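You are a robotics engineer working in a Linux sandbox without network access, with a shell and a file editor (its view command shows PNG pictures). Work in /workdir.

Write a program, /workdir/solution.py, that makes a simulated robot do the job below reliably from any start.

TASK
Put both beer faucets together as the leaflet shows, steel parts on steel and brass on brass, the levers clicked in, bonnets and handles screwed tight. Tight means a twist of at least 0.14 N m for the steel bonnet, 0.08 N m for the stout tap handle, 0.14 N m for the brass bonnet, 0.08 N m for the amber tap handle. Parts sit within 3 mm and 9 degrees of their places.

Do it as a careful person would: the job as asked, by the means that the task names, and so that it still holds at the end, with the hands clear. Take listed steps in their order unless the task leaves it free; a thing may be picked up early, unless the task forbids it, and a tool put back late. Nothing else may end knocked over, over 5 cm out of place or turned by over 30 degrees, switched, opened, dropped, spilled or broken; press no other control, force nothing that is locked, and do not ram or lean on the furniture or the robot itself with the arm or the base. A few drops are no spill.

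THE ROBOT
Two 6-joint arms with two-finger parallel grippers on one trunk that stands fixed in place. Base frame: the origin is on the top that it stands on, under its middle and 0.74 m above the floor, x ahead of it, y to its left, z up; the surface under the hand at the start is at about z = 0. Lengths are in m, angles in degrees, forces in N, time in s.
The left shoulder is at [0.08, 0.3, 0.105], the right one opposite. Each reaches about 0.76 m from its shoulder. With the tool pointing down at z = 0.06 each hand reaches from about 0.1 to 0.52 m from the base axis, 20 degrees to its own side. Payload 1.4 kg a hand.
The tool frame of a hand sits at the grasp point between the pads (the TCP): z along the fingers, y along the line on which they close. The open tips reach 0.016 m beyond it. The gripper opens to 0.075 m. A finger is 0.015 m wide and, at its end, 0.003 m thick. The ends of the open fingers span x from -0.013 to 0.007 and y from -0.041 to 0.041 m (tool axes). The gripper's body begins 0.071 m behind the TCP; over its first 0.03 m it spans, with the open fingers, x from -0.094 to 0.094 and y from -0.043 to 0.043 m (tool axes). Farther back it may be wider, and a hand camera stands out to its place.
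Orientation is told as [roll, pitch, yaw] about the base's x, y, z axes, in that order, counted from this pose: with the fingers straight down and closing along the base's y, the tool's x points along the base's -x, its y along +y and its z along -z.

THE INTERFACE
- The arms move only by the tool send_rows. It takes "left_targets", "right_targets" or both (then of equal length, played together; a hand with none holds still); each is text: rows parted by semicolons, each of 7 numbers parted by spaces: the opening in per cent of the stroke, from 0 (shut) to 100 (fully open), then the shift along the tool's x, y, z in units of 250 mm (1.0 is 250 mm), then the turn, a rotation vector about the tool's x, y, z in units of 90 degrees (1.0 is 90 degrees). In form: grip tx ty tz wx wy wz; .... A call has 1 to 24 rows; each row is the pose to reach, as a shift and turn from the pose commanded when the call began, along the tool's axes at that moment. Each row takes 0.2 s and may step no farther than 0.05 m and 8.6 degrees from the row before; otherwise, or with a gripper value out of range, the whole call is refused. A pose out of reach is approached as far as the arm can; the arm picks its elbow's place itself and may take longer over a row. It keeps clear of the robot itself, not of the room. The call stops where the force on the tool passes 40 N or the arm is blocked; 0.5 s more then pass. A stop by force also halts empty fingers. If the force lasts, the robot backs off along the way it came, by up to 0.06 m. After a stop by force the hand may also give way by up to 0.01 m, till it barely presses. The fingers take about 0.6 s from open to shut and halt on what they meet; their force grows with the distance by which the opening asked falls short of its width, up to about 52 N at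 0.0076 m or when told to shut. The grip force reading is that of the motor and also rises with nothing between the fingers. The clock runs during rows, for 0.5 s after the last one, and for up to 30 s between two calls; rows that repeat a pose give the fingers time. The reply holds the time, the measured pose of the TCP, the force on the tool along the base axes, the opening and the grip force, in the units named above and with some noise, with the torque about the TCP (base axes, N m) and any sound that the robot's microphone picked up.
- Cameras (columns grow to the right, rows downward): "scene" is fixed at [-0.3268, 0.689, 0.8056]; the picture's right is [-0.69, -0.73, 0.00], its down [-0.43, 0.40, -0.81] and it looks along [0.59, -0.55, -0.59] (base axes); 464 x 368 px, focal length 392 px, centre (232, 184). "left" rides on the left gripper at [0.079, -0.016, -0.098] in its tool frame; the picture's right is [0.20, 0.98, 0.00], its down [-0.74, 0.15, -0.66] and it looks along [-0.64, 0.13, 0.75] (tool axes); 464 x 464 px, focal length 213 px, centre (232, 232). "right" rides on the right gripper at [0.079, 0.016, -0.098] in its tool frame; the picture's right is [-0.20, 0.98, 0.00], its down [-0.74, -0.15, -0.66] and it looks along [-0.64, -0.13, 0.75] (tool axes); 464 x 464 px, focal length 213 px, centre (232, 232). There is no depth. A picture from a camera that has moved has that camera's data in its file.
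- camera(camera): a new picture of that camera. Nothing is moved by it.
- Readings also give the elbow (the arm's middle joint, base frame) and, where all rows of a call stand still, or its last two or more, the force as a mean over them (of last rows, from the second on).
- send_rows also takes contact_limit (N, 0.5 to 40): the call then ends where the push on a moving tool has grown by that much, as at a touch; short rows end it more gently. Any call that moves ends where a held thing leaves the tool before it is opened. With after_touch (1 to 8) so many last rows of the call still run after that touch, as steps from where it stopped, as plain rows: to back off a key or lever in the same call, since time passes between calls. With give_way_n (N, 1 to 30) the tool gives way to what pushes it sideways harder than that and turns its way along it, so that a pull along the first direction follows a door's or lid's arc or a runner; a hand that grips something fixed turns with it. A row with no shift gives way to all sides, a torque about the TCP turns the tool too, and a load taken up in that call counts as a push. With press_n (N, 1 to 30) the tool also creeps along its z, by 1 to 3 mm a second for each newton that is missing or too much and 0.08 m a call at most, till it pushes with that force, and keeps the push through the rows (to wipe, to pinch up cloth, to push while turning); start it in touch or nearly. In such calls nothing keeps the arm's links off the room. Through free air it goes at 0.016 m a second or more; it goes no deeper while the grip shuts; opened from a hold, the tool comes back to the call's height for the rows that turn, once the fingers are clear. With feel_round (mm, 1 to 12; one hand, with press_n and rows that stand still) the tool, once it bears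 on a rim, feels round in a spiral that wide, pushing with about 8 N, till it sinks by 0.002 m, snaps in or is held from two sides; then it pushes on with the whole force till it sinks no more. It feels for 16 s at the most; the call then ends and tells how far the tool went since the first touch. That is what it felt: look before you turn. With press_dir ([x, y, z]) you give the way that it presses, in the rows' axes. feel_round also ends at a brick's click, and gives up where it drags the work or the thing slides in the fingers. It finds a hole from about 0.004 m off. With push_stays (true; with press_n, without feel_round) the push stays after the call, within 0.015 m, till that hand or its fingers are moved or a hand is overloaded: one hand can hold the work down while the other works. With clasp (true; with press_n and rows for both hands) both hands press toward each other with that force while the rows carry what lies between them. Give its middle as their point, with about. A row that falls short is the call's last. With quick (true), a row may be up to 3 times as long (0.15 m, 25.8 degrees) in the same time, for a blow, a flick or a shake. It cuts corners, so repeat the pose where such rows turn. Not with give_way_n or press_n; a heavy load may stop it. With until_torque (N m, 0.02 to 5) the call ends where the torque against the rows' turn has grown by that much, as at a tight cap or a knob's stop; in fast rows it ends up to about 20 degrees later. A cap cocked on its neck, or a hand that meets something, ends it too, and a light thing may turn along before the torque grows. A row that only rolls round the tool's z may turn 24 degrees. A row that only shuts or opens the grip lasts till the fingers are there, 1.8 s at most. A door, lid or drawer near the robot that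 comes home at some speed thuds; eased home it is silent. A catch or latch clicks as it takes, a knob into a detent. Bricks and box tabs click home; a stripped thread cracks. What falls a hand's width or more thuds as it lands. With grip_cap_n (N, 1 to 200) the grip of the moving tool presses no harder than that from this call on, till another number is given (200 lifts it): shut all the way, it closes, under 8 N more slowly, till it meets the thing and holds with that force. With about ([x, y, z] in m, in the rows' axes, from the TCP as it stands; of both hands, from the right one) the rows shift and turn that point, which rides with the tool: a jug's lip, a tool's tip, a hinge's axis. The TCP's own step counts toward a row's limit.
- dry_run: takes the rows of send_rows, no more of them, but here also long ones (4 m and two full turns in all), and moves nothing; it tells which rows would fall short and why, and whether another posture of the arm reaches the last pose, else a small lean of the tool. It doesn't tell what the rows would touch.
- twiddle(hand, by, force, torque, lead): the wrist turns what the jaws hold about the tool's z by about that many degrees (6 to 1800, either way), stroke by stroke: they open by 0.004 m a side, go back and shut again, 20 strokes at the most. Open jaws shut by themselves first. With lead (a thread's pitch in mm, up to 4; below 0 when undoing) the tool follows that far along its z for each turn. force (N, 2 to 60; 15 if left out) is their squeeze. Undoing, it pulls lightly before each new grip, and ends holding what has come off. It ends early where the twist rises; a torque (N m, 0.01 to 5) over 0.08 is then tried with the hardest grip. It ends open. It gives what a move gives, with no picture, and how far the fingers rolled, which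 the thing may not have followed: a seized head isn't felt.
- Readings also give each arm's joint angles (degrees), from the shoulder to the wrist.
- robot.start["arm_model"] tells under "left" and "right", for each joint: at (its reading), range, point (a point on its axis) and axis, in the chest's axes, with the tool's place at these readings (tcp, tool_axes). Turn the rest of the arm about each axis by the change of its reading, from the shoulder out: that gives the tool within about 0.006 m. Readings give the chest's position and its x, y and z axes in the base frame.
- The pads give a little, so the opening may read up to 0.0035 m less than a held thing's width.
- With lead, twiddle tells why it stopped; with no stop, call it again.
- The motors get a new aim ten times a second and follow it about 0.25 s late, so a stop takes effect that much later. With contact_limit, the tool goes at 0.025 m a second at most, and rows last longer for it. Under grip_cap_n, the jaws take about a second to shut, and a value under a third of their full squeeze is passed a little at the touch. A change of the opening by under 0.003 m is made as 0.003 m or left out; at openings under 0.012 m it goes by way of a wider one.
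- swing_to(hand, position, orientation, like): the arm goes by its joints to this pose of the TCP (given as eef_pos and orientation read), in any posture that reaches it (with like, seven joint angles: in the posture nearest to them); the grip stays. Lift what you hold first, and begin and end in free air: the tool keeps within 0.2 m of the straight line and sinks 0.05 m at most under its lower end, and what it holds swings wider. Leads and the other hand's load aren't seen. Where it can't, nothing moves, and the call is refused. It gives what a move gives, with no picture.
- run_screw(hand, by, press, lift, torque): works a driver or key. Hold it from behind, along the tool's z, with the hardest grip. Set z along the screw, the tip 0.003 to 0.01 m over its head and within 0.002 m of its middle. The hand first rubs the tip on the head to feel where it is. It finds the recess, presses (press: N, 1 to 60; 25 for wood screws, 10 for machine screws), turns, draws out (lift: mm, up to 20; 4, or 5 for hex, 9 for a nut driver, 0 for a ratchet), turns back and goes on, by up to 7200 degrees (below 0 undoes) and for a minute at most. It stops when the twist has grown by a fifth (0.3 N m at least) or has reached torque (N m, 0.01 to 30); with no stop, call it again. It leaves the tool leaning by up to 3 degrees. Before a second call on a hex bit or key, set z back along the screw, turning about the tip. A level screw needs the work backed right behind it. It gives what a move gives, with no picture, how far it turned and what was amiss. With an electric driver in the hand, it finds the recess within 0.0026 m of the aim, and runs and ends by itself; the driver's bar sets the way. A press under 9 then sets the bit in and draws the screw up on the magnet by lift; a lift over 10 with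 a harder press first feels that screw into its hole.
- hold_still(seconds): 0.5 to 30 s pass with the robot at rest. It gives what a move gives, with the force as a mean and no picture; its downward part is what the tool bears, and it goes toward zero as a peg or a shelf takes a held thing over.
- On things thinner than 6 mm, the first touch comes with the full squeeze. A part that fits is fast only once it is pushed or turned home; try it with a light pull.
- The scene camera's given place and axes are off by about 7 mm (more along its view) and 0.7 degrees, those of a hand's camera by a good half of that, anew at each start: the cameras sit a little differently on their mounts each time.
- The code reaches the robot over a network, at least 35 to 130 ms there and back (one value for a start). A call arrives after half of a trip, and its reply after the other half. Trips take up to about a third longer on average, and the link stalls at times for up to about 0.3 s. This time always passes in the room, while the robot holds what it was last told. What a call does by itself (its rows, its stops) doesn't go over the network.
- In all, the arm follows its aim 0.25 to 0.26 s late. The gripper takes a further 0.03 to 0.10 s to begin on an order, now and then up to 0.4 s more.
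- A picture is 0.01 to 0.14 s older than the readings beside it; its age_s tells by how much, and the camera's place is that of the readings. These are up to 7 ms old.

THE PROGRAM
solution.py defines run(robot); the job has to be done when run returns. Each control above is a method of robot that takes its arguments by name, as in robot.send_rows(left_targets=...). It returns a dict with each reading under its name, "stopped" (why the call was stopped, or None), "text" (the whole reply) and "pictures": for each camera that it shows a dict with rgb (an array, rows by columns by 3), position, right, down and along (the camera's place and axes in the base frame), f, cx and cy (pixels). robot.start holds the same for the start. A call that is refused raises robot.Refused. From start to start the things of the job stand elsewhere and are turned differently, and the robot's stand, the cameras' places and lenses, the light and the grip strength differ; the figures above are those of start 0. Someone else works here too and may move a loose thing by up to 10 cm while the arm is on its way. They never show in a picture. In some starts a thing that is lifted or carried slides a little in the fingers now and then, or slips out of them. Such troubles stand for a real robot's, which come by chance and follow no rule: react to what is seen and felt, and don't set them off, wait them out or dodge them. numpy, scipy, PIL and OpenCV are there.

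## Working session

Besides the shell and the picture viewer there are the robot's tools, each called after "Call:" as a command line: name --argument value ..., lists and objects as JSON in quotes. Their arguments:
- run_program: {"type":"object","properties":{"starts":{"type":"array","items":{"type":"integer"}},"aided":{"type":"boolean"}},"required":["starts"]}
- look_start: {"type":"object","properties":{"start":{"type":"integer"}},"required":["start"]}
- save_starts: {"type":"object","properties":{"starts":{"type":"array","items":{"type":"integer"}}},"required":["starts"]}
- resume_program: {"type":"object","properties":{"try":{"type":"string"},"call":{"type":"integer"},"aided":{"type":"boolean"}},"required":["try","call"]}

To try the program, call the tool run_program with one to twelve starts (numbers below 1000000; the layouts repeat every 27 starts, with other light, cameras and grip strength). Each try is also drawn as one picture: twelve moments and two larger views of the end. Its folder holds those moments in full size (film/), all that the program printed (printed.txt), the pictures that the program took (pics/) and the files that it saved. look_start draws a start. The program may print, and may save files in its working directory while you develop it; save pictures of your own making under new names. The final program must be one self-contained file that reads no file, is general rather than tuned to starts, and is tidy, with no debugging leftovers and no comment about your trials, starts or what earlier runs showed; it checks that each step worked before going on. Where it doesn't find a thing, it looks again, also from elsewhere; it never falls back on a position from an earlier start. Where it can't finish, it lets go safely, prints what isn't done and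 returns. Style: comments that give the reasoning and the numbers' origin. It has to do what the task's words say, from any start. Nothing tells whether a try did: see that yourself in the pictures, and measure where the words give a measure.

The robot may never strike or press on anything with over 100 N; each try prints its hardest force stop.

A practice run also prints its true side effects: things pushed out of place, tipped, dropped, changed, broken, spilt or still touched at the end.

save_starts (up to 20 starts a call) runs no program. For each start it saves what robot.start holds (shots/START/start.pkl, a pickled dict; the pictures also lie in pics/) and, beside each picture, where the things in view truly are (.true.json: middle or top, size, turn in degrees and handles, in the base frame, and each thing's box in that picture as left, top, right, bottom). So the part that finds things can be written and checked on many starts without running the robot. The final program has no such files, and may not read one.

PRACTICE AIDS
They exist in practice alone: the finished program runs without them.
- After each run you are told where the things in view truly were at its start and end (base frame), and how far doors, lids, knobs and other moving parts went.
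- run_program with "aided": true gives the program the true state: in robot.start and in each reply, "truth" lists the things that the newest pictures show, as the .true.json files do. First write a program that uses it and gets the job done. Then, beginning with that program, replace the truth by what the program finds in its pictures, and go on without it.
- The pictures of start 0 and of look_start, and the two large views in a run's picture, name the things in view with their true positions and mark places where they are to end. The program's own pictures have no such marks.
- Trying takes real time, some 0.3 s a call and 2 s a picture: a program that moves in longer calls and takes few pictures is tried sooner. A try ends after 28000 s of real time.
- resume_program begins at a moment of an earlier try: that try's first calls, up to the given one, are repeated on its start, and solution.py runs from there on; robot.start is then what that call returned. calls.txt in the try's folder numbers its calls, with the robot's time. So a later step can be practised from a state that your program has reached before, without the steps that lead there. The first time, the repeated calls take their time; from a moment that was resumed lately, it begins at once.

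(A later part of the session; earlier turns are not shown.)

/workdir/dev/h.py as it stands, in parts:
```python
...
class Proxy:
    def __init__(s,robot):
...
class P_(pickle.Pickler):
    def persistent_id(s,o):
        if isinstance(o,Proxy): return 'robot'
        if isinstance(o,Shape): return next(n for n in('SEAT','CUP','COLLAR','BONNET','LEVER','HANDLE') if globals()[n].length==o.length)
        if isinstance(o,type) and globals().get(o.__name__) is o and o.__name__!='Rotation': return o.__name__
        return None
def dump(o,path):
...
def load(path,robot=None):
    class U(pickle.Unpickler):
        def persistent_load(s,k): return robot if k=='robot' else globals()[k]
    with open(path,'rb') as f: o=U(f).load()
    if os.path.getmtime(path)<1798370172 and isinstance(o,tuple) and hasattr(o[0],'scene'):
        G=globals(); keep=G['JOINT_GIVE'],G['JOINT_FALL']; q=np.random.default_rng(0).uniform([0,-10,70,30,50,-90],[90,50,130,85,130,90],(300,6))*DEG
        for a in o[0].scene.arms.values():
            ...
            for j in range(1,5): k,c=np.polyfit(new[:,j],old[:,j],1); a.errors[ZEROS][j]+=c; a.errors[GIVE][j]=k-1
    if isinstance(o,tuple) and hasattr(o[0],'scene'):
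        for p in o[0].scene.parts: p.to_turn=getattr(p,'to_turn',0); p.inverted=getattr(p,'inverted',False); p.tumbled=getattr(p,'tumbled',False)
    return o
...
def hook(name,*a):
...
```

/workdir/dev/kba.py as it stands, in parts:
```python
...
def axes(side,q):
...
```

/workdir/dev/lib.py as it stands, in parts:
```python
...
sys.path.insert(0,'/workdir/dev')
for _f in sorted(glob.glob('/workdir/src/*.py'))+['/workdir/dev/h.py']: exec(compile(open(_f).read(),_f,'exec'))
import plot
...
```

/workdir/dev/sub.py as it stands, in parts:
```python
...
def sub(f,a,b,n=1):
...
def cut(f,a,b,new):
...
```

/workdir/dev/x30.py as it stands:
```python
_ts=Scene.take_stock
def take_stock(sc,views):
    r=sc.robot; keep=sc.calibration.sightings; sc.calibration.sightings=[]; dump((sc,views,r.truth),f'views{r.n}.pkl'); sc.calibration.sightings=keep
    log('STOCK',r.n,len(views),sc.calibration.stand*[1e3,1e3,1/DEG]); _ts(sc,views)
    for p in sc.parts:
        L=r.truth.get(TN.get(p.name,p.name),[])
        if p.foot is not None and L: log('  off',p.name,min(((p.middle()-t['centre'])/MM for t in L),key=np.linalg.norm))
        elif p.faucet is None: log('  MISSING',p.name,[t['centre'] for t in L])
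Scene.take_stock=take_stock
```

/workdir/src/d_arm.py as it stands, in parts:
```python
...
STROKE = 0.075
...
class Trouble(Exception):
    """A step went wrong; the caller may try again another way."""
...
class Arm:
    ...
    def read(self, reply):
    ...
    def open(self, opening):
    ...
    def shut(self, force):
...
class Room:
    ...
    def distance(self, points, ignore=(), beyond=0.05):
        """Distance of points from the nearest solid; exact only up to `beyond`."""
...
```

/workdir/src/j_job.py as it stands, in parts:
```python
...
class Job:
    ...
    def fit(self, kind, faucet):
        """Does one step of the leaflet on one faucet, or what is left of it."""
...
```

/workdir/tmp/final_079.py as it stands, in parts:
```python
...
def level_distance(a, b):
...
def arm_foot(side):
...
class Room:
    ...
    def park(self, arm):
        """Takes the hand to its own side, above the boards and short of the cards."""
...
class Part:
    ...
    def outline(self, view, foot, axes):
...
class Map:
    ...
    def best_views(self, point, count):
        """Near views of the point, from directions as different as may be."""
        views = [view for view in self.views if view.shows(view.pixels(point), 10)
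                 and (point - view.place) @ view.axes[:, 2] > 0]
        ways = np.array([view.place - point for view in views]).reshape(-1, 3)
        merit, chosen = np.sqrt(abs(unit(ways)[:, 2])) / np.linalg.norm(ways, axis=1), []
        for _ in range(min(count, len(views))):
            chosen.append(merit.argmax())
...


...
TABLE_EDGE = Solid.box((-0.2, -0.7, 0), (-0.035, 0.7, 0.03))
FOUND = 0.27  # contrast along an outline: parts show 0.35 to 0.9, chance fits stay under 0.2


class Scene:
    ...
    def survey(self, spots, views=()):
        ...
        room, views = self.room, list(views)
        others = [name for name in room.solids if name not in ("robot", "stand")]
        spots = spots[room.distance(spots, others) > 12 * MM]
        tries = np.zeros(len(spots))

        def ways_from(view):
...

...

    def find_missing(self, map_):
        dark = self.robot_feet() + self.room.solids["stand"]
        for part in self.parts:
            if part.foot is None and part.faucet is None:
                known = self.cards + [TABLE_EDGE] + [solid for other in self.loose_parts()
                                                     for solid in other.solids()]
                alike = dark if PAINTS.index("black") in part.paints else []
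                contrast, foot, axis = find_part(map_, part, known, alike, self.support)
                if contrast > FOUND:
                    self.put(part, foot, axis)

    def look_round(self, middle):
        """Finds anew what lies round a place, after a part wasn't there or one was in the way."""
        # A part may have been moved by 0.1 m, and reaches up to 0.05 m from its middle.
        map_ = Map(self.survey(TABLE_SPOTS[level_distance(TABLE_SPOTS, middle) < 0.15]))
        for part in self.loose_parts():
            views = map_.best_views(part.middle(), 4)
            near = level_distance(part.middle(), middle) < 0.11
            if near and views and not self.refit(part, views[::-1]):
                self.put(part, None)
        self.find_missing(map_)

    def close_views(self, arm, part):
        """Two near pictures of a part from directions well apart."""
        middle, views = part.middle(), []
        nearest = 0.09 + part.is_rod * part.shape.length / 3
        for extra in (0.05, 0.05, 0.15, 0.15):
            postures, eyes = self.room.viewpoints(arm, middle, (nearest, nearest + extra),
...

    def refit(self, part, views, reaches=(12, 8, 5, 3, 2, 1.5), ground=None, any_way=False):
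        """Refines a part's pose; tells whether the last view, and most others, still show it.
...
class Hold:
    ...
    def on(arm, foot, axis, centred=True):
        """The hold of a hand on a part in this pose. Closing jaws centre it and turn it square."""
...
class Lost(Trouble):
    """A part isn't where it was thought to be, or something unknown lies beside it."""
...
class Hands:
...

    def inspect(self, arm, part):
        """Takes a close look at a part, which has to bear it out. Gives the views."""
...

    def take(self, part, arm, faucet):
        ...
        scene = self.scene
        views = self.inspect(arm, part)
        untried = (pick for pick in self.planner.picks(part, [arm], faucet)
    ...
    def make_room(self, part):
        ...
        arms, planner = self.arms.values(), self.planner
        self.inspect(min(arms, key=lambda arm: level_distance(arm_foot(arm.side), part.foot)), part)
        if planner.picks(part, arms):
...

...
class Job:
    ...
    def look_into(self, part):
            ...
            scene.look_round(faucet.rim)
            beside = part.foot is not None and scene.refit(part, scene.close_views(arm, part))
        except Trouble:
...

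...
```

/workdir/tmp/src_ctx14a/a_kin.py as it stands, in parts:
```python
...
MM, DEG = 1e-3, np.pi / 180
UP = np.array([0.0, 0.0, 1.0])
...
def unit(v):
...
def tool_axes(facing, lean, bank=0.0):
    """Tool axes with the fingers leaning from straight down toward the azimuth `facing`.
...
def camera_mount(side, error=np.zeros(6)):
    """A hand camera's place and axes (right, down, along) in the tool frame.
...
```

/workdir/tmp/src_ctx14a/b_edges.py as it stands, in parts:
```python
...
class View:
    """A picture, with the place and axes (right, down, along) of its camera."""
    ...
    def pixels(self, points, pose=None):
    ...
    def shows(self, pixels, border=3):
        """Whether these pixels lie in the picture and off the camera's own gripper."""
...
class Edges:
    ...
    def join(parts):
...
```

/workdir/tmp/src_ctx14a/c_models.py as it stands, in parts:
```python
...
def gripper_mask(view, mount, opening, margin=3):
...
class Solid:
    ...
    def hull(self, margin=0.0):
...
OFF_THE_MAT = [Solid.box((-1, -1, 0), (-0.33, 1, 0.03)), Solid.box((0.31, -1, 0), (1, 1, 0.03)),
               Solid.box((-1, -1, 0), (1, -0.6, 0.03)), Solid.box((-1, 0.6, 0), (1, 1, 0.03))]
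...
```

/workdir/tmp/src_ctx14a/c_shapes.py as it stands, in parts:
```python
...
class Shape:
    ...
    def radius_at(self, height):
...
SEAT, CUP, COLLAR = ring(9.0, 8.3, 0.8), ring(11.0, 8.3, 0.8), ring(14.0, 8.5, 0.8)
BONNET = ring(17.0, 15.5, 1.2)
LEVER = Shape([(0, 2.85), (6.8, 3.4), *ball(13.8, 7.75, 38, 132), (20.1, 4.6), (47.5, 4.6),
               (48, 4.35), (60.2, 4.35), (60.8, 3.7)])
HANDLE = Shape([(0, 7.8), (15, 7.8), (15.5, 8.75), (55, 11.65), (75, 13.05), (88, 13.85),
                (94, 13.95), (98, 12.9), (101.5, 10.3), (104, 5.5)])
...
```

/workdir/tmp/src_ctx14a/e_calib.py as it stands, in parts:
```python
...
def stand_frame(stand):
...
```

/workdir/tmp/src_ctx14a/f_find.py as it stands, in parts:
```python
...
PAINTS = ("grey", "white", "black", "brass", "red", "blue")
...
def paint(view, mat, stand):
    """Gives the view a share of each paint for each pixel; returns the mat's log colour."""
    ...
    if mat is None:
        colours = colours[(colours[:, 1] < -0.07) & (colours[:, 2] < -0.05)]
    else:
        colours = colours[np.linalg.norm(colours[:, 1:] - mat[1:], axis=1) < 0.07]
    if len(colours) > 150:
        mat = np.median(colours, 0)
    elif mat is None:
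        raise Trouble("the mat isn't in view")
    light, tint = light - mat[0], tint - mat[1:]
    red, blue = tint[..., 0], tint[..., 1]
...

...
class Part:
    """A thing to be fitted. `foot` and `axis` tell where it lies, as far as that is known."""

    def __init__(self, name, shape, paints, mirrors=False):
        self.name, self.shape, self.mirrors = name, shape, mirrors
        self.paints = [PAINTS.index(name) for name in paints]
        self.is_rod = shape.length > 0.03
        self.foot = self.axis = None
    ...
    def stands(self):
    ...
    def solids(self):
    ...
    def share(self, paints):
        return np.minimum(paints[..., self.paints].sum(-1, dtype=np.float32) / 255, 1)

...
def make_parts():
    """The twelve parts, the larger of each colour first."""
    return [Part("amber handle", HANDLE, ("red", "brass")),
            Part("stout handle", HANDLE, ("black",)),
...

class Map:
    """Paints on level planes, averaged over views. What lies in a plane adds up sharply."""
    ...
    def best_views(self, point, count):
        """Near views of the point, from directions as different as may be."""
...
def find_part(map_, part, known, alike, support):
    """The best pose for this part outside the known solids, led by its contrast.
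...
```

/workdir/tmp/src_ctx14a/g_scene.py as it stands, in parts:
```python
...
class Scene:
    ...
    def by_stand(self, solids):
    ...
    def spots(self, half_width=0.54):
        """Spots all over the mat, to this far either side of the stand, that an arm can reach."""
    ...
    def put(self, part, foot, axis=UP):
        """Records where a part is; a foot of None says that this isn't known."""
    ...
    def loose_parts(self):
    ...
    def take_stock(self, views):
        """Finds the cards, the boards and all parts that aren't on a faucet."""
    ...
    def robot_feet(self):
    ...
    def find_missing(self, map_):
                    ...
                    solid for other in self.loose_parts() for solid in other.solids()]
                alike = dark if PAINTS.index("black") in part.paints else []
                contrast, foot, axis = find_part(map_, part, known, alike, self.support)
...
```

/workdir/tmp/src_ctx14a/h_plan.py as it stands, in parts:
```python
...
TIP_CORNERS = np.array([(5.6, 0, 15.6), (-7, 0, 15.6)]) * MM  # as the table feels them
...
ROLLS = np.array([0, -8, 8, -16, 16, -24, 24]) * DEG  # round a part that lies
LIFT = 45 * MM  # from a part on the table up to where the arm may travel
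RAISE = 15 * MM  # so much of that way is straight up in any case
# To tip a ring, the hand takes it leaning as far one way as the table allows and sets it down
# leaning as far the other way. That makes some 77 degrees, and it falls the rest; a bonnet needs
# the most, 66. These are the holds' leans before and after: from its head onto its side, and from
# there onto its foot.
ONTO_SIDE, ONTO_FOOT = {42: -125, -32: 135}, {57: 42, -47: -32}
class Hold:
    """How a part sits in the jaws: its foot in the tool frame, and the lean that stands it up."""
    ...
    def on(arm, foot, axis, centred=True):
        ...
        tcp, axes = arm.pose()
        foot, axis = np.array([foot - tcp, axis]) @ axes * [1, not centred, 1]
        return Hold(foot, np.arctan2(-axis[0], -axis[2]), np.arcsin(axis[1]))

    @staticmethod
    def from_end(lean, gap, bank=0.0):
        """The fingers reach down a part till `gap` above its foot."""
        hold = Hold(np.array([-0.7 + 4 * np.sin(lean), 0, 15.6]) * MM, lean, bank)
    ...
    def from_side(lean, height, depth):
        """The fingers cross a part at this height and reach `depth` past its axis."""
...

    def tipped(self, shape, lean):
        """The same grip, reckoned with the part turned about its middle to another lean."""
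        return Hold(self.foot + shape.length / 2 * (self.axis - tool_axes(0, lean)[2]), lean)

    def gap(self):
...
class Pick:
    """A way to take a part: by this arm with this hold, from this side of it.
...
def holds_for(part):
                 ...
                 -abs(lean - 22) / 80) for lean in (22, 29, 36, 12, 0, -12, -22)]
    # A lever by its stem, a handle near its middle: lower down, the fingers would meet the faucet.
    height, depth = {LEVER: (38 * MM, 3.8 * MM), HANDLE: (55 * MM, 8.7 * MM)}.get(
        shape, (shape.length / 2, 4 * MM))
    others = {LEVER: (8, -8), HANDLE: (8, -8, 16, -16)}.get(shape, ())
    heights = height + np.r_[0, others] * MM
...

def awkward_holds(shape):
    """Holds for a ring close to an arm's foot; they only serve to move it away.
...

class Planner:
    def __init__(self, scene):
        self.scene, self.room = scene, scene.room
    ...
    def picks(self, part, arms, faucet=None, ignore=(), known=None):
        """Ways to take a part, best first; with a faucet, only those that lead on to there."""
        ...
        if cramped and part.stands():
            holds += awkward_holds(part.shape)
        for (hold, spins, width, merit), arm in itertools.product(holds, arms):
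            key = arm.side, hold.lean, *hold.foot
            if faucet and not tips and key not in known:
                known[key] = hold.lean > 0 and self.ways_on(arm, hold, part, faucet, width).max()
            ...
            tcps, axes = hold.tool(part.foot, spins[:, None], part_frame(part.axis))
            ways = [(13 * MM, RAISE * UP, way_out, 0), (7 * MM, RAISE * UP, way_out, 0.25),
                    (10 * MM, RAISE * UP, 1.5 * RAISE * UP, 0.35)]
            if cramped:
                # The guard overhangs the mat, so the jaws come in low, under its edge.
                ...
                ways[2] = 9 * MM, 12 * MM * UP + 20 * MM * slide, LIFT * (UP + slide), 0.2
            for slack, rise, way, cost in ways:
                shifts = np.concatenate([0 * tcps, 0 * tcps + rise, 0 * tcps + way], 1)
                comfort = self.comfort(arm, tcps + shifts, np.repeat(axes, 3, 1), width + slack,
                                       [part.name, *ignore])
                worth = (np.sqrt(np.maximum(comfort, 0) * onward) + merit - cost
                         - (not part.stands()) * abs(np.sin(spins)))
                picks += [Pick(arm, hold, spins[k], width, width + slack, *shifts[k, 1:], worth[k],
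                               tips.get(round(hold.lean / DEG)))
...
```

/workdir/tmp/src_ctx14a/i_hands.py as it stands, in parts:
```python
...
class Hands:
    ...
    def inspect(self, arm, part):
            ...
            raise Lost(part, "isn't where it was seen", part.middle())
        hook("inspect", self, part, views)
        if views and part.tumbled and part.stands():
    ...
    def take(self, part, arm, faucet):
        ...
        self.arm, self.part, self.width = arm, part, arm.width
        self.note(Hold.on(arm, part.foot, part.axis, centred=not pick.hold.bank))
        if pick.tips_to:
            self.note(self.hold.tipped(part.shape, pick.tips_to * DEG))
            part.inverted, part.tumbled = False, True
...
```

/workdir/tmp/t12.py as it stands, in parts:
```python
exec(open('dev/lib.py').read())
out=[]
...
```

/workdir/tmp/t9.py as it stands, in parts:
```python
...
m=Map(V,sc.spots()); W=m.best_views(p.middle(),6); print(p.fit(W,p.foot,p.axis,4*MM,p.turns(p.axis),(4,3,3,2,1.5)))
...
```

```bash
cd /workdir && cat > tmp/e.py <<'E'
exec(open('dev/sub.py').read())
sub('f_find','''        colours = colours[(colours[:, 1] < -0.07) & (colours[:, 2] < -0.05)]
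    else:
        colours = colours[np.linalg.norm(colours[:, 1:] - mat[1:], axis=1) < 0.07]
    if len(colours) > 150:
        mat = np.median(colours, 0)
    elif mat is None:
        raise Trouble("the mat isn't in view")
''','''        # A camera's cast trades red against blue, but leaves the mat's green about 0.18 above them.
        green = (colours[:, 1:].mean(1) < -0.1) & (np.ptp(colours[:, 1:], axis=1) < 0.4)
        if not green.any():
            raise Trouble("the mat isn't in view")
        mat = np.median(colours[green], 0)
    colours = colours[np.linalg.norm(colours[:, 1:] - mat[1:], axis=1) < 0.07]
    if len(colours) > 150:
        mat = np.median(colours, 0)
''')
sub('f_find','''    def __init__(self, name, shape, paints, mirrors=False):
        self.name, self.shape, self.mirrors = name, shape, mirrors
        self.paints = [PAINTS.index(name) for name in paints]
''','''    def __init__(self, name, shape, mirrors=False, **paints):
        self.name, self.shape, self.mirrors = name, shape, mirrors
        self.paints = np.float32([paints.get(paint, 0) for paint in PAINTS])
''')
sub('f_find','np.minimum(paints[..., self.paints].sum(-1, dtype=np.float32) / 255, 1)','np.minimum(paints @ self.paints / 255, 1)')
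cut('f_find','    return [Part("amber handle"','class Map:','''    return [Part("amber handle", HANDLE, red=1, brass=1),
            Part("stout handle", HANDLE, black=1, grey=0.7),  # with its letters and its gloss
            Part("brass bonnet", BONNET, brass=1),
            Part("brass lever", LEVER, brass=1),
            Part("brass collar", COLLAR, brass=1),
            Part("first cup", CUP, blue=1),
            Part("second cup", CUP, blue=1),
            Part("steel bonnet", BONNET, mirrors=True, grey=1),
            Part("steel lever", LEVER, mirrors=True, grey=1),
            Part("first seat", SEAT, grey=1),
            Part("second seat", SEAT, grey=1),
            Part("steel collar", COLLAR, mirrors=True, grey=1)]


''')
sub('g_scene','dark if PAINTS.index("black") in part.paints else []','dark if part.paints[PAINTS.index("black")] else []')
sub('h_plan','''        foot, axis = np.array([foot - tcp, axis]) @ axes * [1, not centred, 1]
''','''        foot, axis = np.array([foot - tcp, axis]) @ axes
        if centred:
            height = (TIP_CORNERS.mean(0) - foot) @ axis
            gripped, axis = (foot + height * axis) * [1, 0, 1], unit(axis * [1, 0, 1])
            foot = gripped - height * axis
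''')
sub('h_plan','''    def tipped(self, shape, lean):
        """The same grip, reckoned with the part turned about its middle to another lean."""
        return Hold(self.foot + shape.length / 2 * (self.axis - tool_axes(0, lean)[2]), lean)
''','''    def turned(self, height, lean, bank=0.0):
        """The same grip, reckoned with the part turned about its point at this height."""
        return Hold(self.foot + height * (self.axis - tool_axes(0, lean, bank)[2]), lean, bank)
''')
sub('i_hands','self.hold.tipped(part.shape, pick.tips_to * DEG)','self.hold.turned(part.shape.length / 2, pick.tips_to * DEG)')
sub('i_hands','centred=not pick.hold.bank))','centred=part.is_rod or not pick.hold.bank))')
sub('h_plan','''class Planner:
''','''def skew_holds(shape):
    """Holds for a rod that points at something tall; they only serve to move it away.

    The open jaws come down askew, and turn the rod square as they shut.
    """
    return [(Hold.from_side(lean * DEG, at, depth).turned(at, lean * DEG, skew * DEG),
             ROLLS[:3] + np.pi * (lean < 0), 2 * shape.radius_at(at), -0.2 - abs(skew) / 200)
            for at, depth in [ROD_GRIPS[shape]] for lean in (77, 90, 102, 115, -77, -90, -102, -115)
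            for skew in (35, -35, 50, -50)]


class Planner:
''')
sub('h_plan','''    # A lever by its stem, a handle near its middle: lower down, the fingers would meet the faucet.
    height, depth = {LEVER: (38 * MM, 3.8 * MM), HANDLE: (55 * MM, 8.7 * MM)}.get(
        shape, (shape.length / 2, 4 * MM))
''','''    height, depth = ROD_GRIPS.get(shape, (shape.length / 2, 4 * MM))
''')
sub('h_plan','''RAISE = 15 * MM  # so much of that way is straight up in any case
''','''RAISE = 15 * MM  # so much of that way is straight up in any case
# Where the fingers cross a rod, and how far they reach past its axis. A lever is held by its
# stem, a handle near its middle: lower down, the fingers would meet the faucet.
ROD_GRIPS = {LEVER: (38 * MM, 3.8 * MM), HANDLE: (55 * MM, 8.7 * MM)}
''')
sub('h_plan','''            holds += awkward_holds(part.shape)
''','''            holds += awkward_holds(part.shape)
        if part.is_rod and not faucet:
            holds += skew_holds(part.shape)
''')
sub('h_plan','''            for slack, rise, way, cost in ways:
                shifts = np.concatenate([0 * tcps, 0 * tcps + rise, 0 * tcps + way], 1)
                comfort = self.comfort(arm, tcps + shifts, np.repeat(axes, 3, 1), width + slack,
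''','''            # Where they pass a rod, the fingers are some 24 mm wide.
            skew = abs(hold.bank) * part.is_rod
            span = (width + 24 * MM * np.sin(skew)) / np.cos(skew)
            for slack, rise, way, cost in ways if span < STROKE - 13 * MM else ():
                shifts = np.concatenate([0 * tcps, 0 * tcps + rise, 0 * tcps + way], 1)
                comfort = self.comfort(arm, tcps + shifts, np.repeat(axes, 3, 1), span + slack,
''')
sub('h_plan','Pick(arm, hold, spins[k], width, width + slack, *shifts','Pick(arm, hold, spins[k], width, span + slack, *shifts')
s=open('dev/h.py').read()
s=s.replace("        for p in o[0].scene.parts: p.to_turn","        for p,q in zip(o[0].scene.parts,make_parts()): p.paints=q.paints\n        for p in o[0].scene.parts: p.to_turn")
s=s.replace("    return o\ndef startno","    if isinstance(o,tuple) and hasattr(o[0],'parts'):\n        for p,q in zip(o[0].parts,make_parts()): p.paints=q.paints\n    return o\ndef startno")
open('dev/h.py','w').write(s)
E
cat dev/sub.py; python3 tmp/e.py; time python3 tmp/t4.py 085_start26
```

```text
def _p(f): return '/workdir/'+(f if '.' in f else f'src/{f}.py')
def sub(f,a,b,n=1):
    f=_p(f); s=open(f).read(); assert a in s,(f,a); open(f,'w').write(s.replace(a,b) if n==0 else s.replace(a,b,n))
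def cut(f,a,b,new):
    f=_p(f); s=open(f).read(); i=s.index(a); j=s.index(b,i) if b else len(s); open(f,'w').write(s[:i]+new+s[j:])
085_start26
  amber handle   [146.12 -74.76  12.8 ] | on: left lean 90 bank 0 merit 0.79 (229) | aside: right lean -64 bank 0 merit 0.85 (583)  
  stout handle   [174.53 221.94  11.79] | on: left lean 72 bank 0 merit 0.44 (73) | aside: left lean -77 bank 0 merit 0.68 (426)  
  brass bonnet   [278.64 342.79   9.98] | on: left lean 22 bank 0 merit 0.96 (219) | aside: left lean 22 bank 0 merit 1.00 (627)  
  brass lever    [189.46 124.93  12.81] | on: - | aside: - | alone: - | no cards: -
  brass collar   [ 272.01 -149.03    8.4 ] | on: right lean 22 bank 0 merit 1.00 (297) | aside: right lean 22 bank 0 merit 1.00 (614)  
  first cup      [ 225.8  -226.21    6.51] | on: right lean 29 bank 0 merit 0.82 (256) | aside: right lean 22 bank 0 merit 0.99 (638)  
  second cup     [140.52  34.14   6.67] | on: left lean 22 bank 0 merit 0.94 (267) | aside: right lean 22 bank 0 merit 1.00 (409)  
  steel bonnet   [513.25   8.71   9.03] | on: left lean 22 bank 0 merit 0.58 (134) | aside: left lean 22 bank 0 merit 0.62 (157)  
  steel lever    [413.1  28.5   7.9] | on: - | aside: right lean -115 bank -50 merit -0.19 (16)  
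  first seat     [438.4  131.86   5.23] | on: left lean 22 bank 0 merit 0.81 (160) | aside: left lean 22 bank 0 merit 0.87 (225)  
  second seat    [ 442.78 -267.4     5.8 ] | on: right lean 22 bank 0 merit 0.87 (204) | aside: right lean 22 bank 0 merit 0.93 (282)  
  steel collar   [266.24 233.93   7.19] | on: left lean 22 bank 0 merit 0.96 (240) | aside: left lean 22 bank 0 merit 1.00 (408)  
real	0m12.363s
user	0m12.247s
sys	0m0.182s
```

```bash
cd /workdir && python3 tmp/t9.py 085_start26 ck0.pkl "brass lever"; python3 -c "
import cv2
a=cv2.imread('/workdir/tmp/m.png')[:220]; import numpy as np
cv2.imwrite('/workdir/tmp/m.png',cv2.resize(np.vstack([a[:,:660],a[:,660:]]),None,fx=2,fy=2,interpolation=cv2.INTER_CUBIC))"; cat shots/26/pics/000_scene.true.json | python3 -c "
import json,sys
t=json.load(sys.stdin); t=t['things'] if isinstance(t,dict) else t
for x in t:
    if 'lever' in x['name'] or 'stand' in x['name']: print(x)"
```

```text
(array([0.19, 0.16, 0.01]), array([ 0.08, -1.  , -0.04]), array([0.56, 0.56, 0.79, 0.6 , 0.77, 0.64]))
{'name': 'lever seat', 'centre': [0.431, 0.134, 0.005], 'size': [0.017, 0.017, 0.009], 'yaw': -1.0, 'tilt': 0, 'foot_top_z': [0.0, 0.009], 'box': [202, 231, 208, 237]}
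{'name': 'lever seat', 'centre': [0.439, -0.265, 0.005], 'size': [0.017, 0.017, 0.009], 'yaw': 163.0, 'tilt': 0, 'foot_top_z': [0.0, 0.009]}
{'name': 'brass lever', 'centre': [0.182, 0.125, 0.011], 'size': [0.016, 0.016, 0.061], 'yaw': -84.0, 'tilt': 94, 'foot_top_z': [0.001, 0.021], 'box': [277, 263, 289, 272]}
```

View /workdir/tmp/m.png

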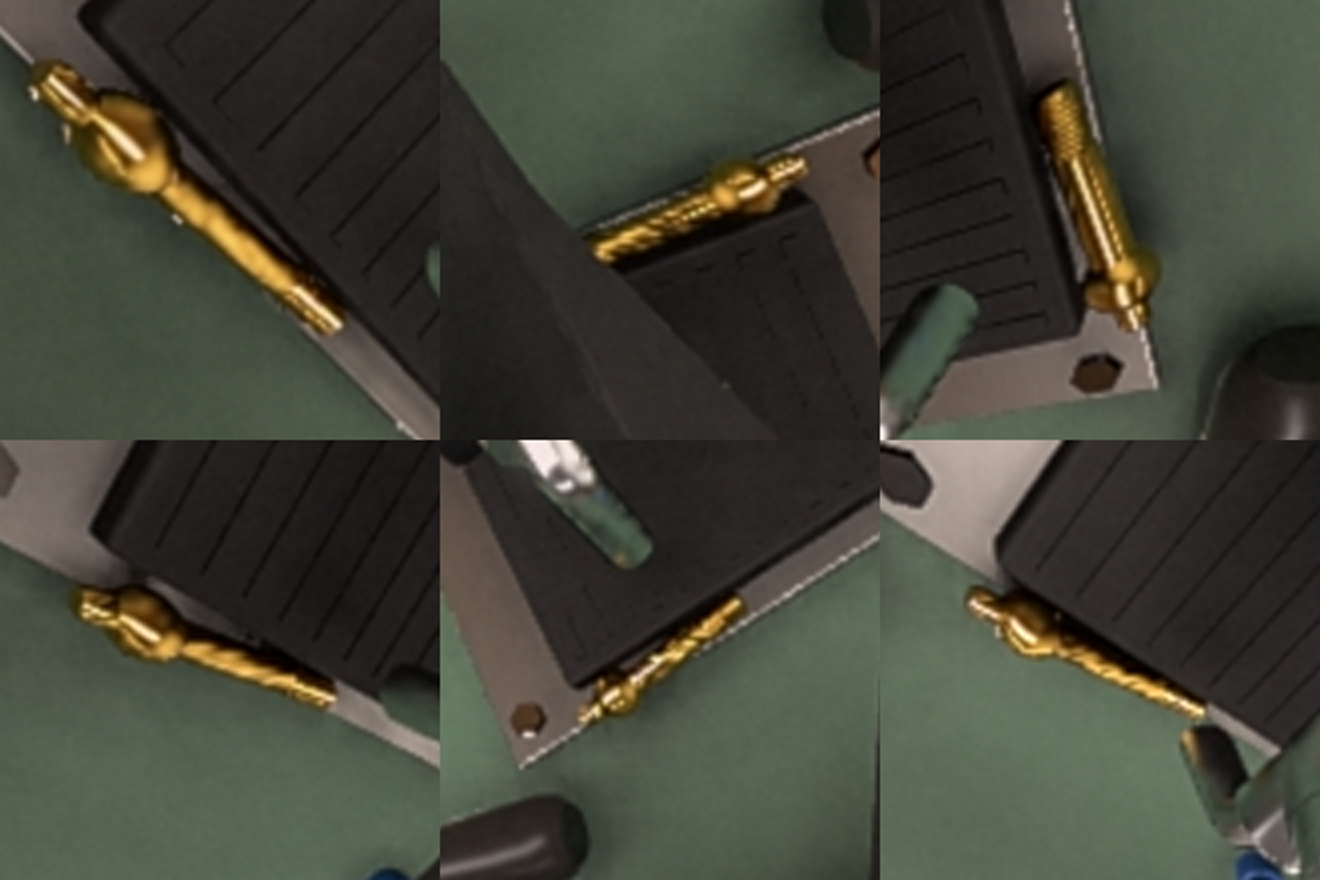

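```bash
cd /workdir && cat > tmp/t13.py <<'E'
exec(open('dev/lib.py').read())
job,n,truth=load(f'runs/085_start26/ck2.pkl'); sc=job.scene; pl=job.planner
P={p.name:p for p in sc.parts}; p=P['brass lever']; print(p.foot/MM,p.axis); place,axes=stand_frame(sc.calibration.stand); print((p.foot+13.8*MM*p.axis-place)@axes/MM,(p.foot+60*MM*p.axis-place)@axes/MM)
skew_holds=lambda s:[]
for dz in (0,-1.5):
 sc.put(p,p.foot+dz*MM*UP,p.axis)
 for at,depth in ((3,2.5),(13.8,4),(13.8,2.5),(24,3),(38,3)):
  for roll in (0,16,24,32,40,48):
    holds_for=lambda part:[(Hold.from_side(l*DEG,at*MM,depth*MM),np.array([-roll,roll])*DEG+np.pi*(l<0),2*LEVER.radius_at(at*MM),0) for l in (64,77,90,102,115,-64,-77,-90,-102,-115)]
    L=pl.picks(p,sc.arms.values())
    if L: print(dz,at,depth,roll,len(L),[f'{q.arm.name} {q.hold.lean/DEG:.0f} {(q.opening-q.width)/MM:.0f} {q.merit+abs(np.sin(q.spin)):.2f}' for q in L[:3]])
E
python3 tmp/t13.py
```

```text
[187.06 155.22  13.76] [ 0.08 -1.   -0.03]
[-97.8   91.16  13.33] [-93.67  45.17  11.89]
0 3 2.5 24 3 ['right -77 13 0.36', 'right -77 7 0.15', 'right -77 10 -0.02']
0 3 2.5 32 6 ['right -64 13 0.54', 'left 77 13 0.44', 'left 77 7 0.43']
0 3 2.5 40 6 ['left 77 13 0.80', 'left 77 7 0.51', 'left 77 10 0.41']
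0 13.8 4 24 3 ['right -77 13 0.12', 'right -77 7 -0.08', 'right -77 10 -0.12']
0 13.8 4 32 8 ['right -64 13 0.44', 'right -77 13 0.34', 'left 90 7 0.30']
0 13.8 4 40 6 ['right -64 13 0.57', 'right -64 7 0.32', 'left 77 7 0.27']
0 13.8 2.5 16 3 ['right -90 13 0.24', 'right -90 10 -0.20', 'right -90 7 -0.22']
0 13.8 2.5 24 3 ['right -77 13 0.22', 'right -77 7 0.13', 'right -77 10 0.03']
0 13.8 2.5 32 10 ['right -64 13 0.52', 'left 90 7 0.37', 'right -77 13 0.35']
0 13.8 2.5 40 6 ['right -64 13 0.57', 'left 77 13 0.36', 'left 77 7 0.33']
0 24 3 24 2 ['right -77 10 -0.20', 'right -77 7 -0.30']
0 24 3 32 8 ['right -77 13 0.47', 'left 90 7 0.13', 'right -64 13 0.04']
0 24 3 40 10 ['right -64 13 0.38', 'left 90 13 0.26', 'left 90 7 0.24']
-1.5 3 2.5 24 3 ['right -77 13 0.06', 'right -77 7 0.05', 'right -77 10 -0.24']
-1.5 3 2.5 32 6 ['left 77 13 0.44', 'right -64 13 0.37', 'left 77 7 0.33']
-1.5 3 2.5 40 6 ['left 77 13 0.67', 'left 77 7 0.42', 'left 77 10 0.30']
-1.5 13.8 4 24 1 ['right -77 13 0.10']
-1.5 13.8 4 32 8 ['right -64 13 0.44', 'right -77 13 0.30', 'left 90 7 0.09']
-1.5 13.8 4 40 6 ['right -64 13 0.54', 'left 77 7 0.27', 'right -64 10 0.18']
-1.5 13.8 2.5 24 3 ['right -77 13 0.22', 'right -77 10 -0.09', 'right -77 7 -0.11']
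-1.5 13.8 2.5 32 10 ['right -64 13 0.52', 'right -77 13 0.31', 'left 90 7 0.30']
-1.5 13.8 2.5 40 6 ['right -64 13 0.55', 'left 77 13 0.36', 'left 77 7 0.33']
-1.5 24 3 32 5 ['right -77 13 0.27', 'right -64 13 0.04', 'left 90 10 -0.11']
-1.5 24 3 40 10 ['right -64 13 0.38', 'left 90 13 0.26', 'right -77 13 0.14']
-1.5 38 3 40 1 ['left 102 10 -0.08']
-1.5 38 3 48 1 ['right -77 10 -0.24']
```

```bash
cd /workdir && cat > tmp/e.py <<'E'
exec(open('dev/sub.py').read())
cut('h_plan','def skew_holds(shape):','class Planner:','''def awkward_rod_holds(shape):
    """Holds for a rod beside a fixture; they only serve to move it away.

    If it points at something tall, the open jaws come down askew and turn it square as they shut.
    If it lies along an edge, they roll far round a thick part of it, one finger over that edge.
    """
    height, depth = ROD_GRIPS[shape]
    thick, holds = 13.8 * MM if shape is LEVER else height, []
    for lean in np.array([64, 77, 90, 102, 115, -64, -77, -90, -102, -115]) * DEG:
        upright = np.pi * (lean < 0)
        holds.append((Hold.from_side(lean, thick, depth), 1.7 * ROLLS + upright,
                      2 * shape.radius_at(thick), -0.3))
        holds += [(Hold.from_side(lean, at, depth).turned(at, lean, skew * DEG),
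                   ROLLS[:3] + upright, 2 * shape.radius_at(at), -0.2 - abs(skew) / 200)
                  for at in (height, height - 11 * MM) for skew in (35, -35, 50, -50)]
    return holds


''')
sub('h_plan','holds += skew_holds(part.shape)','holds += awkward_rod_holds(part.shape)')
sub('h_plan','def awkward_holds(','def awkward_ring_holds(')
sub('h_plan','holds += awkward_holds(','holds += awkward_ring_holds(')
sub('h_plan','''            ways = [(13 * MM, RAISE * UP, way_out, 0), (7 * MM, RAISE * UP, way_out, 0.25),
                    (10 * MM, RAISE * UP, 1.5 * RAISE * UP, 0.35)]
''','''            # Jaws that are rolled far would graze the part if they came straight down.
            rolled = (not part.stands()) * (abs(np.sin(spins)) > 0.42)[:, None, None]
            up = RAISE * np.where(rolled, -axes[..., 2], UP)
            ways = [(13 * MM, up, way_out + up * [1, 1, 0], 0),
                    (7 * MM, up, way_out + up * [1, 1, 0], 0.25), (10 * MM, up, 1.5 * up, 0.35)]
''')
E
python3 tmp/e.py; time python3 tmp/t4.py 085_start26 | grep "lever\|handle"; cat dev/res.sh
```

```text
  amber handle   [146.12 -74.76  12.8 ] | on: left lean 90 bank 0 merit 0.79 (229) | aside: right lean -64 bank 0 merit 0.85 (773)  
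  stout handle   [174.53 221.94  11.79] | on: left lean 72 bank 0 merit 0.44 (73) | aside: left lean -77 bank 0 merit 0.68 (527)  
  brass lever    [189.46 124.93  12.81] | on: - | aside: right lean -77 bank 0 merit -0.26 (11)  
  steel lever    [413.1  28.5   7.9] | on: - | aside: left lean -102 bank 50 merit 0.17 (46)  
#!/bin/bash
# res.sh TRY N [extra file]: build a solution that resumes from checkpoint N of that try
cd /workdir; cat > tmp/res.py <<EOT
def run(robot):
    r=Proxy(robot); job,r.n,r.truth=load('/workdir/runs/$1/ck$2.pkl',r); steps(job,$2)
EOT
dev/mk.sh dev/r1.py tmp/res.py $3; grep "^CK $2 " runs/$1/log.txt
real	0m13.459s
user	0m13.250s
sys	0m0.156s
```

```bash
cd /workdir && nproc && free -g | head -2 && cat > tmp/t14.py <<'E'
exec(open('dev/lib.py').read())
f=sys.argv[1]
sc,V,truth=load(f); out=[]
def log(*a):
    if a[0]=='find': out.append(f'{a[1]} {a[2]}')
sc.take_stock(V)
print(f[5:],'TRUE',', '.join(o for o in out if float(o.split()[-1])<0.6 or 'stout' in o))
m=Map(V,sc.spots()); dark=sc.robot_feet()+sc.room.solids['stand']
known=sc.cards+sc.by_stand(OFF_THE_MAT)+[s for o in sc.loose_parts() for s in o.solids()]
for p in sc.parts:
    if p.name.startswith('second'): continue
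    p.doubts=[np.zeros(3)]
    c,foot,axis=find_part(m,p,known,dark if p.paints[2] else [],sc.support)
    if c>0.22:
        W=m.best_views(foot+p.shape.length/2*axis,6); cs=p.fit(W,foot,axis,1e-4,1e-4,(1.5,))[2]
        print(f'   false {p.name} {c:.2f}',(foot+p.shape.length/2*axis)/MM,axis,cs,'d',np.array([np.linalg.norm(v.place-foot) for v in W]))
E
ls runs/08[2-5]*/views*.pkl | tr '\n' ' '; ls runs/08[2-5]*/views*.pkl | OMP_NUM_THREADS=1 timeout 560 xargs -P 4 -I{} sh -c 'python3 tmp/t14.py {} > tmp/o_$(echo {} | tr / _).txt 2>&1'; cat tmp/o_runs*.txt | cut -c1-220
```

```text
2
               total        used        free      shared  buff/cache   available
Mem:               3           0           3           0           0           3
runs/082_start21/views187.pkl runs/082_start23/views171.pkl runs/082_start24/views172.pkl runs/082_start3/views186.pkl runs/083_start21/views181.pkl runs/083_start21/views515.pkl runs/083_start21/views955.pkl runs/083_start24/views149.pkl runs/083_start48/views181.pkl runs/083_start51/views175.pkl runs/085_start25/views174.pkl runs/085_start26/views162.pkl runs/085_start26/views593.pkl runs/085_start55/views1204.pkl runs/085_start55/views162.pkl 082_start21/views187.pkl TRUE stout handle 0.67, brass collar 0.59, steel lever 0.33
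   false steel lever 0.25 [ 307.73 -210.13   11.41] [-0.    0.99  0.12] [0.11 0.19 0.52 0.17 0.3  0.29] d [0.24 0.24 0.3  0.32 0.28 0.38]
   false first seat 0.31 [355.63 253.39   4.92] [-0. -0.  1.] [ 0.68 -0.01  0.72  0.15  0.48  0.15] d [0.3  0.34 0.39 0.46 0.42 0.52]
082_start23/views171.pkl TRUE stout handle 0.75, brass collar 0.19
   false stout handle 0.59 [563.98 505.    10.93] [-0.65 -0.75  0.07] [0.49 0.64 0.41 0.59 0.61 0.53] d [0.52 0.63 0.59 0.57 0.62 0.6 ]
   false steel bonnet 0.30 [536.53 476.56   9.35] [0. 0. 1.] [0.3  0.4  0.43 0.29 0.25 0.24] d [0.22 0.23 0.28 0.45 0.56 0.51]
   false steel lever 0.31 [542.42 494.03  11.42] [ 0.7   0.71 -0.05] [0.25 0.37 0.32 0.22 0.31 0.32] d [0.2  0.22 0.43 0.54 0.49 0.47]
   false first seat 0.30 [592.41 541.06   4.6 ] [-0. -0.  1.] [0.41 0.31 0.29 0.14 0.31 0.27] d [0.25 0.37 0.52 0.57 0.62 0.66]
   false steel collar 0.34 [591.66 538.91   6.81] [-0. -0.  1.] [0.4  0.58 0.37 0.33 0.19 0.21] d [0.25 0.37 0.52 0.57 0.62 0.65]
082_start24/views172.pkl TRUE stout handle 0.67
082_start3/views186.pkl TRUE stout handle 0.62, second cup 0.37
   false steel lever 0.46 [ 245.29 -600.36   24.53] [ 0.65 -0.75 -0.15] [ 0.   -0.19  0.67  0.52  0.65  0.39] d [0.42 0.8  0.78 0.8  0.75 0.74]
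   false first seat 0.31 [ 501.74 -116.62    4.73] [0. 0. 1.] [0.29 0.12 0.04 0.32 0.35 0.4 ] d [0.31 0.35 0.4  0.43 0.42 0.42]
   false steel collar 0.35 [454.16 -31.84   7.02] [0. 0. 1.] [0.29 0.32 0.36 0.4  0.26 0.67] d [0.34 0.37 0.38 0.38 0.32 0.41]
083_start21/views181.pkl TRUE stout handle 0.64, steel lever 0.24
   false steel lever 0.24 [ 85.74 -60.31  16.95] [-0.59  0.77  0.26] [ 0.23  0.28  0.5  -0.04  0.26   nan] d [0.22 0.23 0.25 0.31 0.3  0.33]
   false first seat 0.28 [ 94.84 -73.68   8.97] [-0. -0.  1.] [0.55 0.35 0.4  0.17 0.13 0.21] d [0.23 0.24 0.25 0.31 0.25 0.33]
083_start21/views515.pkl TRUE stout handle 0.67, steel lever 0.25, steel collar 0.56
   false steel lever 0.25 [ 86.   -60.41   8.69] [-0.59  0.81  0.  ] [0.27 0.24 0.08 0.3 ] d [0.22 0.22 0.28 0.25]
   false first seat 0.44 [ 94.62 -74.04   8.43] [ 0. -0.  1.] [0.47 0.46 0.28 0.44 0.01] d [0.23 0.23 0.26 0.29 0.33]
   false steel collar 0.43 [ 94.07 -74.69  10.45] [0. 0. 1.] [0.53 0.33 0.13 0.6   nan] d [0.23 0.23 0.26 0.29 0.34]
083_start21/views955.pkl TRUE stout handle 0.75, brass collar 0.40, steel lever 0.41
   false steel lever 0.37 [ 85.31 -57.68  14.75] [-0.55  0.8   0.25] [ 0.45  0.16  0.5   0.59 -0.14  0.29] d [0.27 0.37 0.32 0.35 0.4  0.56]
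083_start24/views149.pkl TRUE stout handle 0.69
   false brass lever 0.22 [99.82 70.9  11.65] [ 1.    0.05 -0.02] [0.09 0.21 0.19 0.24 0.27 0.13] d [0.25 0.25 0.26 0.31 0.47 0.45]
083_start48/views181.pkl TRUE stout handle 0.65, brass collar 0.34, steel lever 0.29
```

```bash
cd /workdir && cat > tmp/t15.py <<'E'
exec(open('dev/lib.py').read())
sc,V,truth=load('runs/085_start55/views1204.pkl'); room=sc.room
spots=sc.spots(); others=[n for n in room.solids if n not in('robot','stand')]
spots=spots[room.distance(spots,others)>12*MM]
def ways_from(view):
    way=view.place-spots; d=np.linalg.norm(way,axis=1)
    return view.shows(view.pixels(spots),8)&(d<0.36)&(way[:,2]>0.55*d)&(way@view.axes[:,2]<-0.02)
c=np.sum([ways_from(v) for v in V],0)
im=np.zeros((500,650,3),np.uint8)
px=lambda p:(int(325-p[1]*500),int(400-p[0]*500))
for s,k in zip(spots,c): cv2.circle(im,px(s),2,(0,0,255) if k==0 else (0,255,255) if k==1 else (0,120,0),-1)
for s in sc.cards: cv2.polylines(im,[cv2.convexHull(np.array([px(p) for p in s.hull()]))],True,(255,255,255),1)
for v in V: cv2.circle(im,px(v.place),3,(255,128,0),1)
o=[im]+[cv2.resize((v.rgb[...,::-1]*(1-0.5*v.blocked[...,None])).astype(np.uint8),(500,500)) for v in (V[20],)]
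cv2.imwrite('tmp/m.png',np.hstack(o))
E
python3 tmp/t15.py
```

```text
(no output)
```

View /workdir/tmp/m.png

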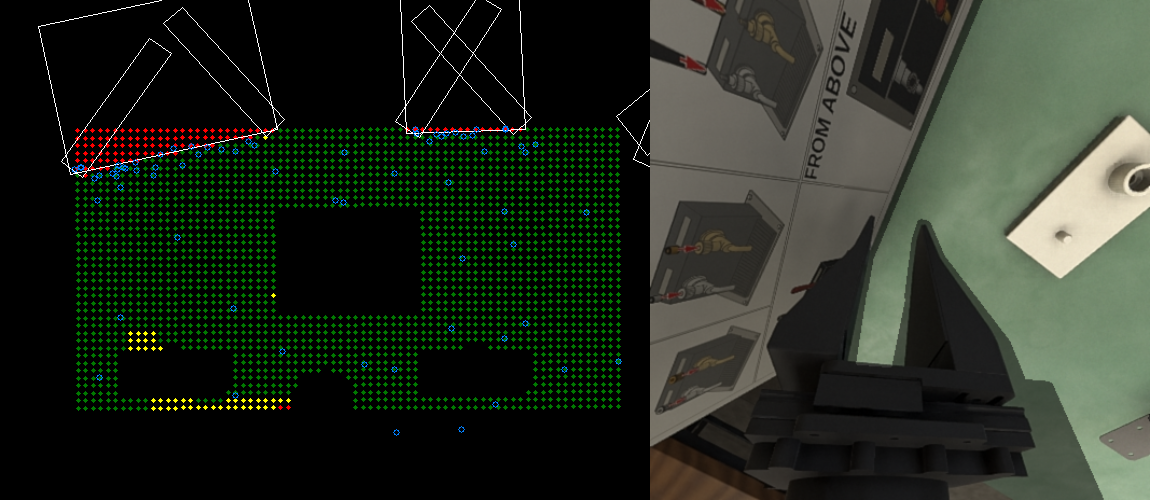

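```bash
cd /workdir && grep -n "def survey" -A8 tmp/final_079.py; cat > tmp/e.py <<'E'
exec(open('dev/sub.py').read())
sub('g_scene','''        others = [name for name in room.solids if name not in ("robot", "stand")]
        if self.cards:
            spots = spots[room.distance(spots, others) > 12 * MM]
''','''        hiding = ["robot", "stand"] + ["cards"] * bool(self.cards)
        others = [name for name in room.solids if name not in hiding]
        spots = spots[room.distance(spots, others) > 12 * MM]
''')
sub('g_scene','''FOUND = 0.27  # contrast along an outline: parts show 0.35 to 0.9, chance fits stay under 0.2
''','''# Contrasts along an outline. From close by, parts show 0.4 to 0.9 and chance fits under 0.2.
# From afar, a part on a fixture may be as faint as 0.2, and a chance fit may reach 0.45.
FAINT, FOUND, SURE = 0.18, 0.27, 0.5
''')
cut('g_scene','    def find_missing(self, map_):','    def look_round(','''    def find_missing(self, map_):
        dark = self.robot_feet() + self.room.solids["stand"]
        for part in self.parts:
            alike = dark if part.paints[PAINTS.index("black")] else []
            for _ in range(3):
                if part.foot is not None or part.faucet:
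                    break
                known = self.cards + self.by_stand(OFF_THE_MAT) + [
                    solid for other in self.loose_parts() for solid in other.solids()]
                contrast, foot, axis = find_part(map_, part, known, alike, self.support)
                log("find", part.name, f"{contrast:.2f}", None if foot is None else foot / MM, axis)
                if contrast < FAINT:
                    break
                self.put(part, foot, axis)
                if contrast < SURE and not self.confirm(part, self.close_views(part)):
                    self.put(part, None)

    def confirm(self, part, views):
        """Whether close views bear a part out. If not, its place is doubted from now on."""
        # A ring may have rolled so far that a first fit only comes near it.
        fits = 2 if part.tumbled else 1
        if views and all(self.refit(part, views, any_way=True) for _ in range(fits)):
            return True
        part.doubts.append(part.middle())
        return False

''')
sub('g_scene','''    def close_views(self, arm, part):
        """Two near pictures of a part from directions well apart."""
        middle, views = part.middle(), []
''','''    def close_views(self, part, arm=None):
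        """Two near pictures of a part from directions well apart, by this arm or the nearer one."""
        middle, views = part.middle(), []
        arm = arm or self.arms[1 if middle[1] > 0 else -1]
        self.room.park(self.arms[-arm.side])
''')
cut('i_hands','    def inspect(self, arm, part):','        hook("inspect"','''    def inspect(self, part, arm=None):
        """Takes a close look at a part, which has to bear it out. Gives the views."""
        views = self.scene.close_views(part, arm)
        if views and not self.scene.confirm(part, views):
            raise Lost(part, "isn't where it was seen", part.middle())
''')
sub('i_hands','self.inspect(arm, part)','self.inspect(part, arm)')
sub('i_hands','self.inspect(min(arms, key=lambda arm: level_distance(arm_foot(arm.side), part.foot)), part)','self.inspect(part)')
sub('j_job','beside = part.foot is not None and scene.refit(part, scene.close_views(arm, part))','beside = part.foot is not None and scene.confirm(part, scene.close_views(part))')
sub('f_find','''        views = [view for view in self.views if view.shows(view.pixels(point), 10)
                 and (point - view.place) @ view.axes[:, 2] > 0]
''','''        views = [view for view in self.views if view.shows(view.pixels(point), 10)
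                 and (point - view.place) @ view.axes[:, 2] > 0
                 and np.linalg.norm(point - view.place) < 0.45]
''')
E
python3 tmp/e.py; grep -n "close_views\|inspect(" src/*.py dev/r1.py dev/x30.py
```

```text
1876:    def survey(self, spots, views=()):
1877-        """Adds views till each spot was seen from two sides, as far as the arms can manage."""
1878-        room, views = self.room, list(views)
1879-        others = [name for name in room.solids if name not in ("robot", "stand")]
1880-        spots = spots[room.distance(spots, others) > 12 * MM]
1881-        tries = np.zeros(len(spots))
1882-
1883-        def ways_from(view):
1884-            way = view.place - spots
src/g_scene.py:227:                if contrast < SURE and not self.confirm(part, self.close_views(part)):
src/g_scene.py:251:    def close_views(self, part, arm=None):
src/i_hands.py:42:    def inspect(self, part, arm=None):
src/i_hands.py:44:        views = self.scene.close_views(part, arm)
src/i_hands.py:55:        views = self.inspect(part, arm)
src/i_hands.py:233:        self.inspect(part)
src/j_job.py:401:            beside = part.foot is not None and scene.confirm(part, scene.close_views(part))
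dev/r1.py:33:def h_inspect(h,p,V):
```

```bash
cd /workdir && cat > tmp/e.py <<'E'
exec(open('dev/sub.py').read())
sub('g_scene','''        spots = spots[room.distance(spots, others) > 12 * MM]
''','''        spots = spots[room.distance(spots + 20 * MM * UP, others) > 10 * MM]  # the tray is lower
''')
E
python3 tmp/e.py; cat > tmp/t16.py <<'E'
exec(open('dev/lib.py').read())
import pickle
bad=0
for f in sorted(glob.glob('shots/*/start.pkl'))+['x']:
    if f=='x': pics=[dict(json.load(open(p[:-4]+'.json')),rgb=cv2.imread(p)[...,::-1]) for p in sorted(glob.glob('runs/085_start54/pics/0[67]*right.png'))]
    else: pics=[pickle.load(open(f,'rb'))['pictures'][k] for k in('left','right')]
    for p in pics:
        v=View(p); side=1; v.blocked=gripper_mask(v,camera_mount(1 if p['position'][1]>0 else -1),0.075)
        m=paint(v,None,np.array([.3,0,0]))
        if f=='x' or abs(m[1:]-[-.19,-.18]).max()>.1: print(f,m)
E
python3 tmp/t16.py; cat > tmp/x31.py <<'E'
_steps=steps
def steps(job,first=0,last=12): _steps(job,first,4)
E
dev/res.sh 085_start26 2 tmp/x31.py
```

```text
shots/0/start.pkl [ 4.72 -0.12 -0.28]
shots/215/start.pkl [ 4.7  -0.3  -0.13]
x [ 4.9  -0.05 -0.27]
x [ 4.86 -0.05 -0.26]
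x [ 4.89 -0.05 -0.27]
x [ 4.98 -0.04 -0.26]
x [ 4.96 -0.05 -0.26]
CK 2 314
```

Call:
resume_program --try "085_start26" --call 314 --aided true

```text
start 26: the program ran to its end; ended at 929 s after 313 calls; force stops 0; side effects: none; picture: runs/087_start26/film.png
truly, at the start (base frame, m): lever seat middle [0.431, 0.134, 0.005], turned -1.0 degrees; bearing cup middle [0.134, 0.033, 0.006], turned 178.0 degrees; steel collar middle [0.258, 0.235, 0.007], turned 180.0 degrees; lever seat middle [0.439, -0.265, 0.005], turned 163.0 degrees; bearing cup middle [0.222, -0.226, 0.006], turned -56.0 degrees; brass collar middle [0.267, -0.148, 0.007], turned 123.0 degrees; stout tap handle middle [0.166, 0.222, 0.011], turned -12.0 degrees; brass lever middle [0.182, 0.125, 0.011], turned -84.0 degrees; brass bonnet middle [0.268, 0.345, 0.009], turned -106.0 degrees; amber tap handle middle [0.141, -0.075, 0.011], turned -6.0 degrees; drying board middle [0.36, 0.305, 0.014], turned -90.0 degrees; drying board middle [0.36, -0.205, 0.014], turned -90.0 degrees; faucet parts card middle [0.556, -0.32, 0.142], turned -94.0 degrees; leaflet middle [0.574, 0.388, 0.133], turned -77.0 degrees
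truly, at the end (base frame, m): bearing cup middle [0.134, 0.033, 0.006], turned 178.0 degrees; steel collar middle [0.258, 0.235, 0.007], turned 180.0 degrees; bearing cup middle [0.222, -0.226, 0.006], turned -56.0 degrees; brass collar middle [0.267, -0.148, 0.007], turned 123.0 degrees; steel lever middle [0.235, 0.11, 0.136], turned 178.0 degrees; stout tap handle middle [0.166, 0.222, 0.011], turned -12.0 degrees; brass lever middle [0.235, -0.01, 0.136], turned -147.0 degrees; brass bonnet middle [0.268, 0.345, 0.009], turned -106.0 degrees; amber tap handle middle [0.141, -0.075, 0.011], turned -6.0 degrees; drying board middle [0.36, -0.205, 0.014], turned -90.0 degrees; drying board middle [0.36, 0.305, 0.014], turned -90.0 degrees; leaflet middle [0.574, 0.388, 0.133], turned -77.0 degrees
Mishap: the steel lever wasn't in the jaws (5.5 mm).
Mishap: the brass lever wasn't in the jaws (0.7 mm).
```

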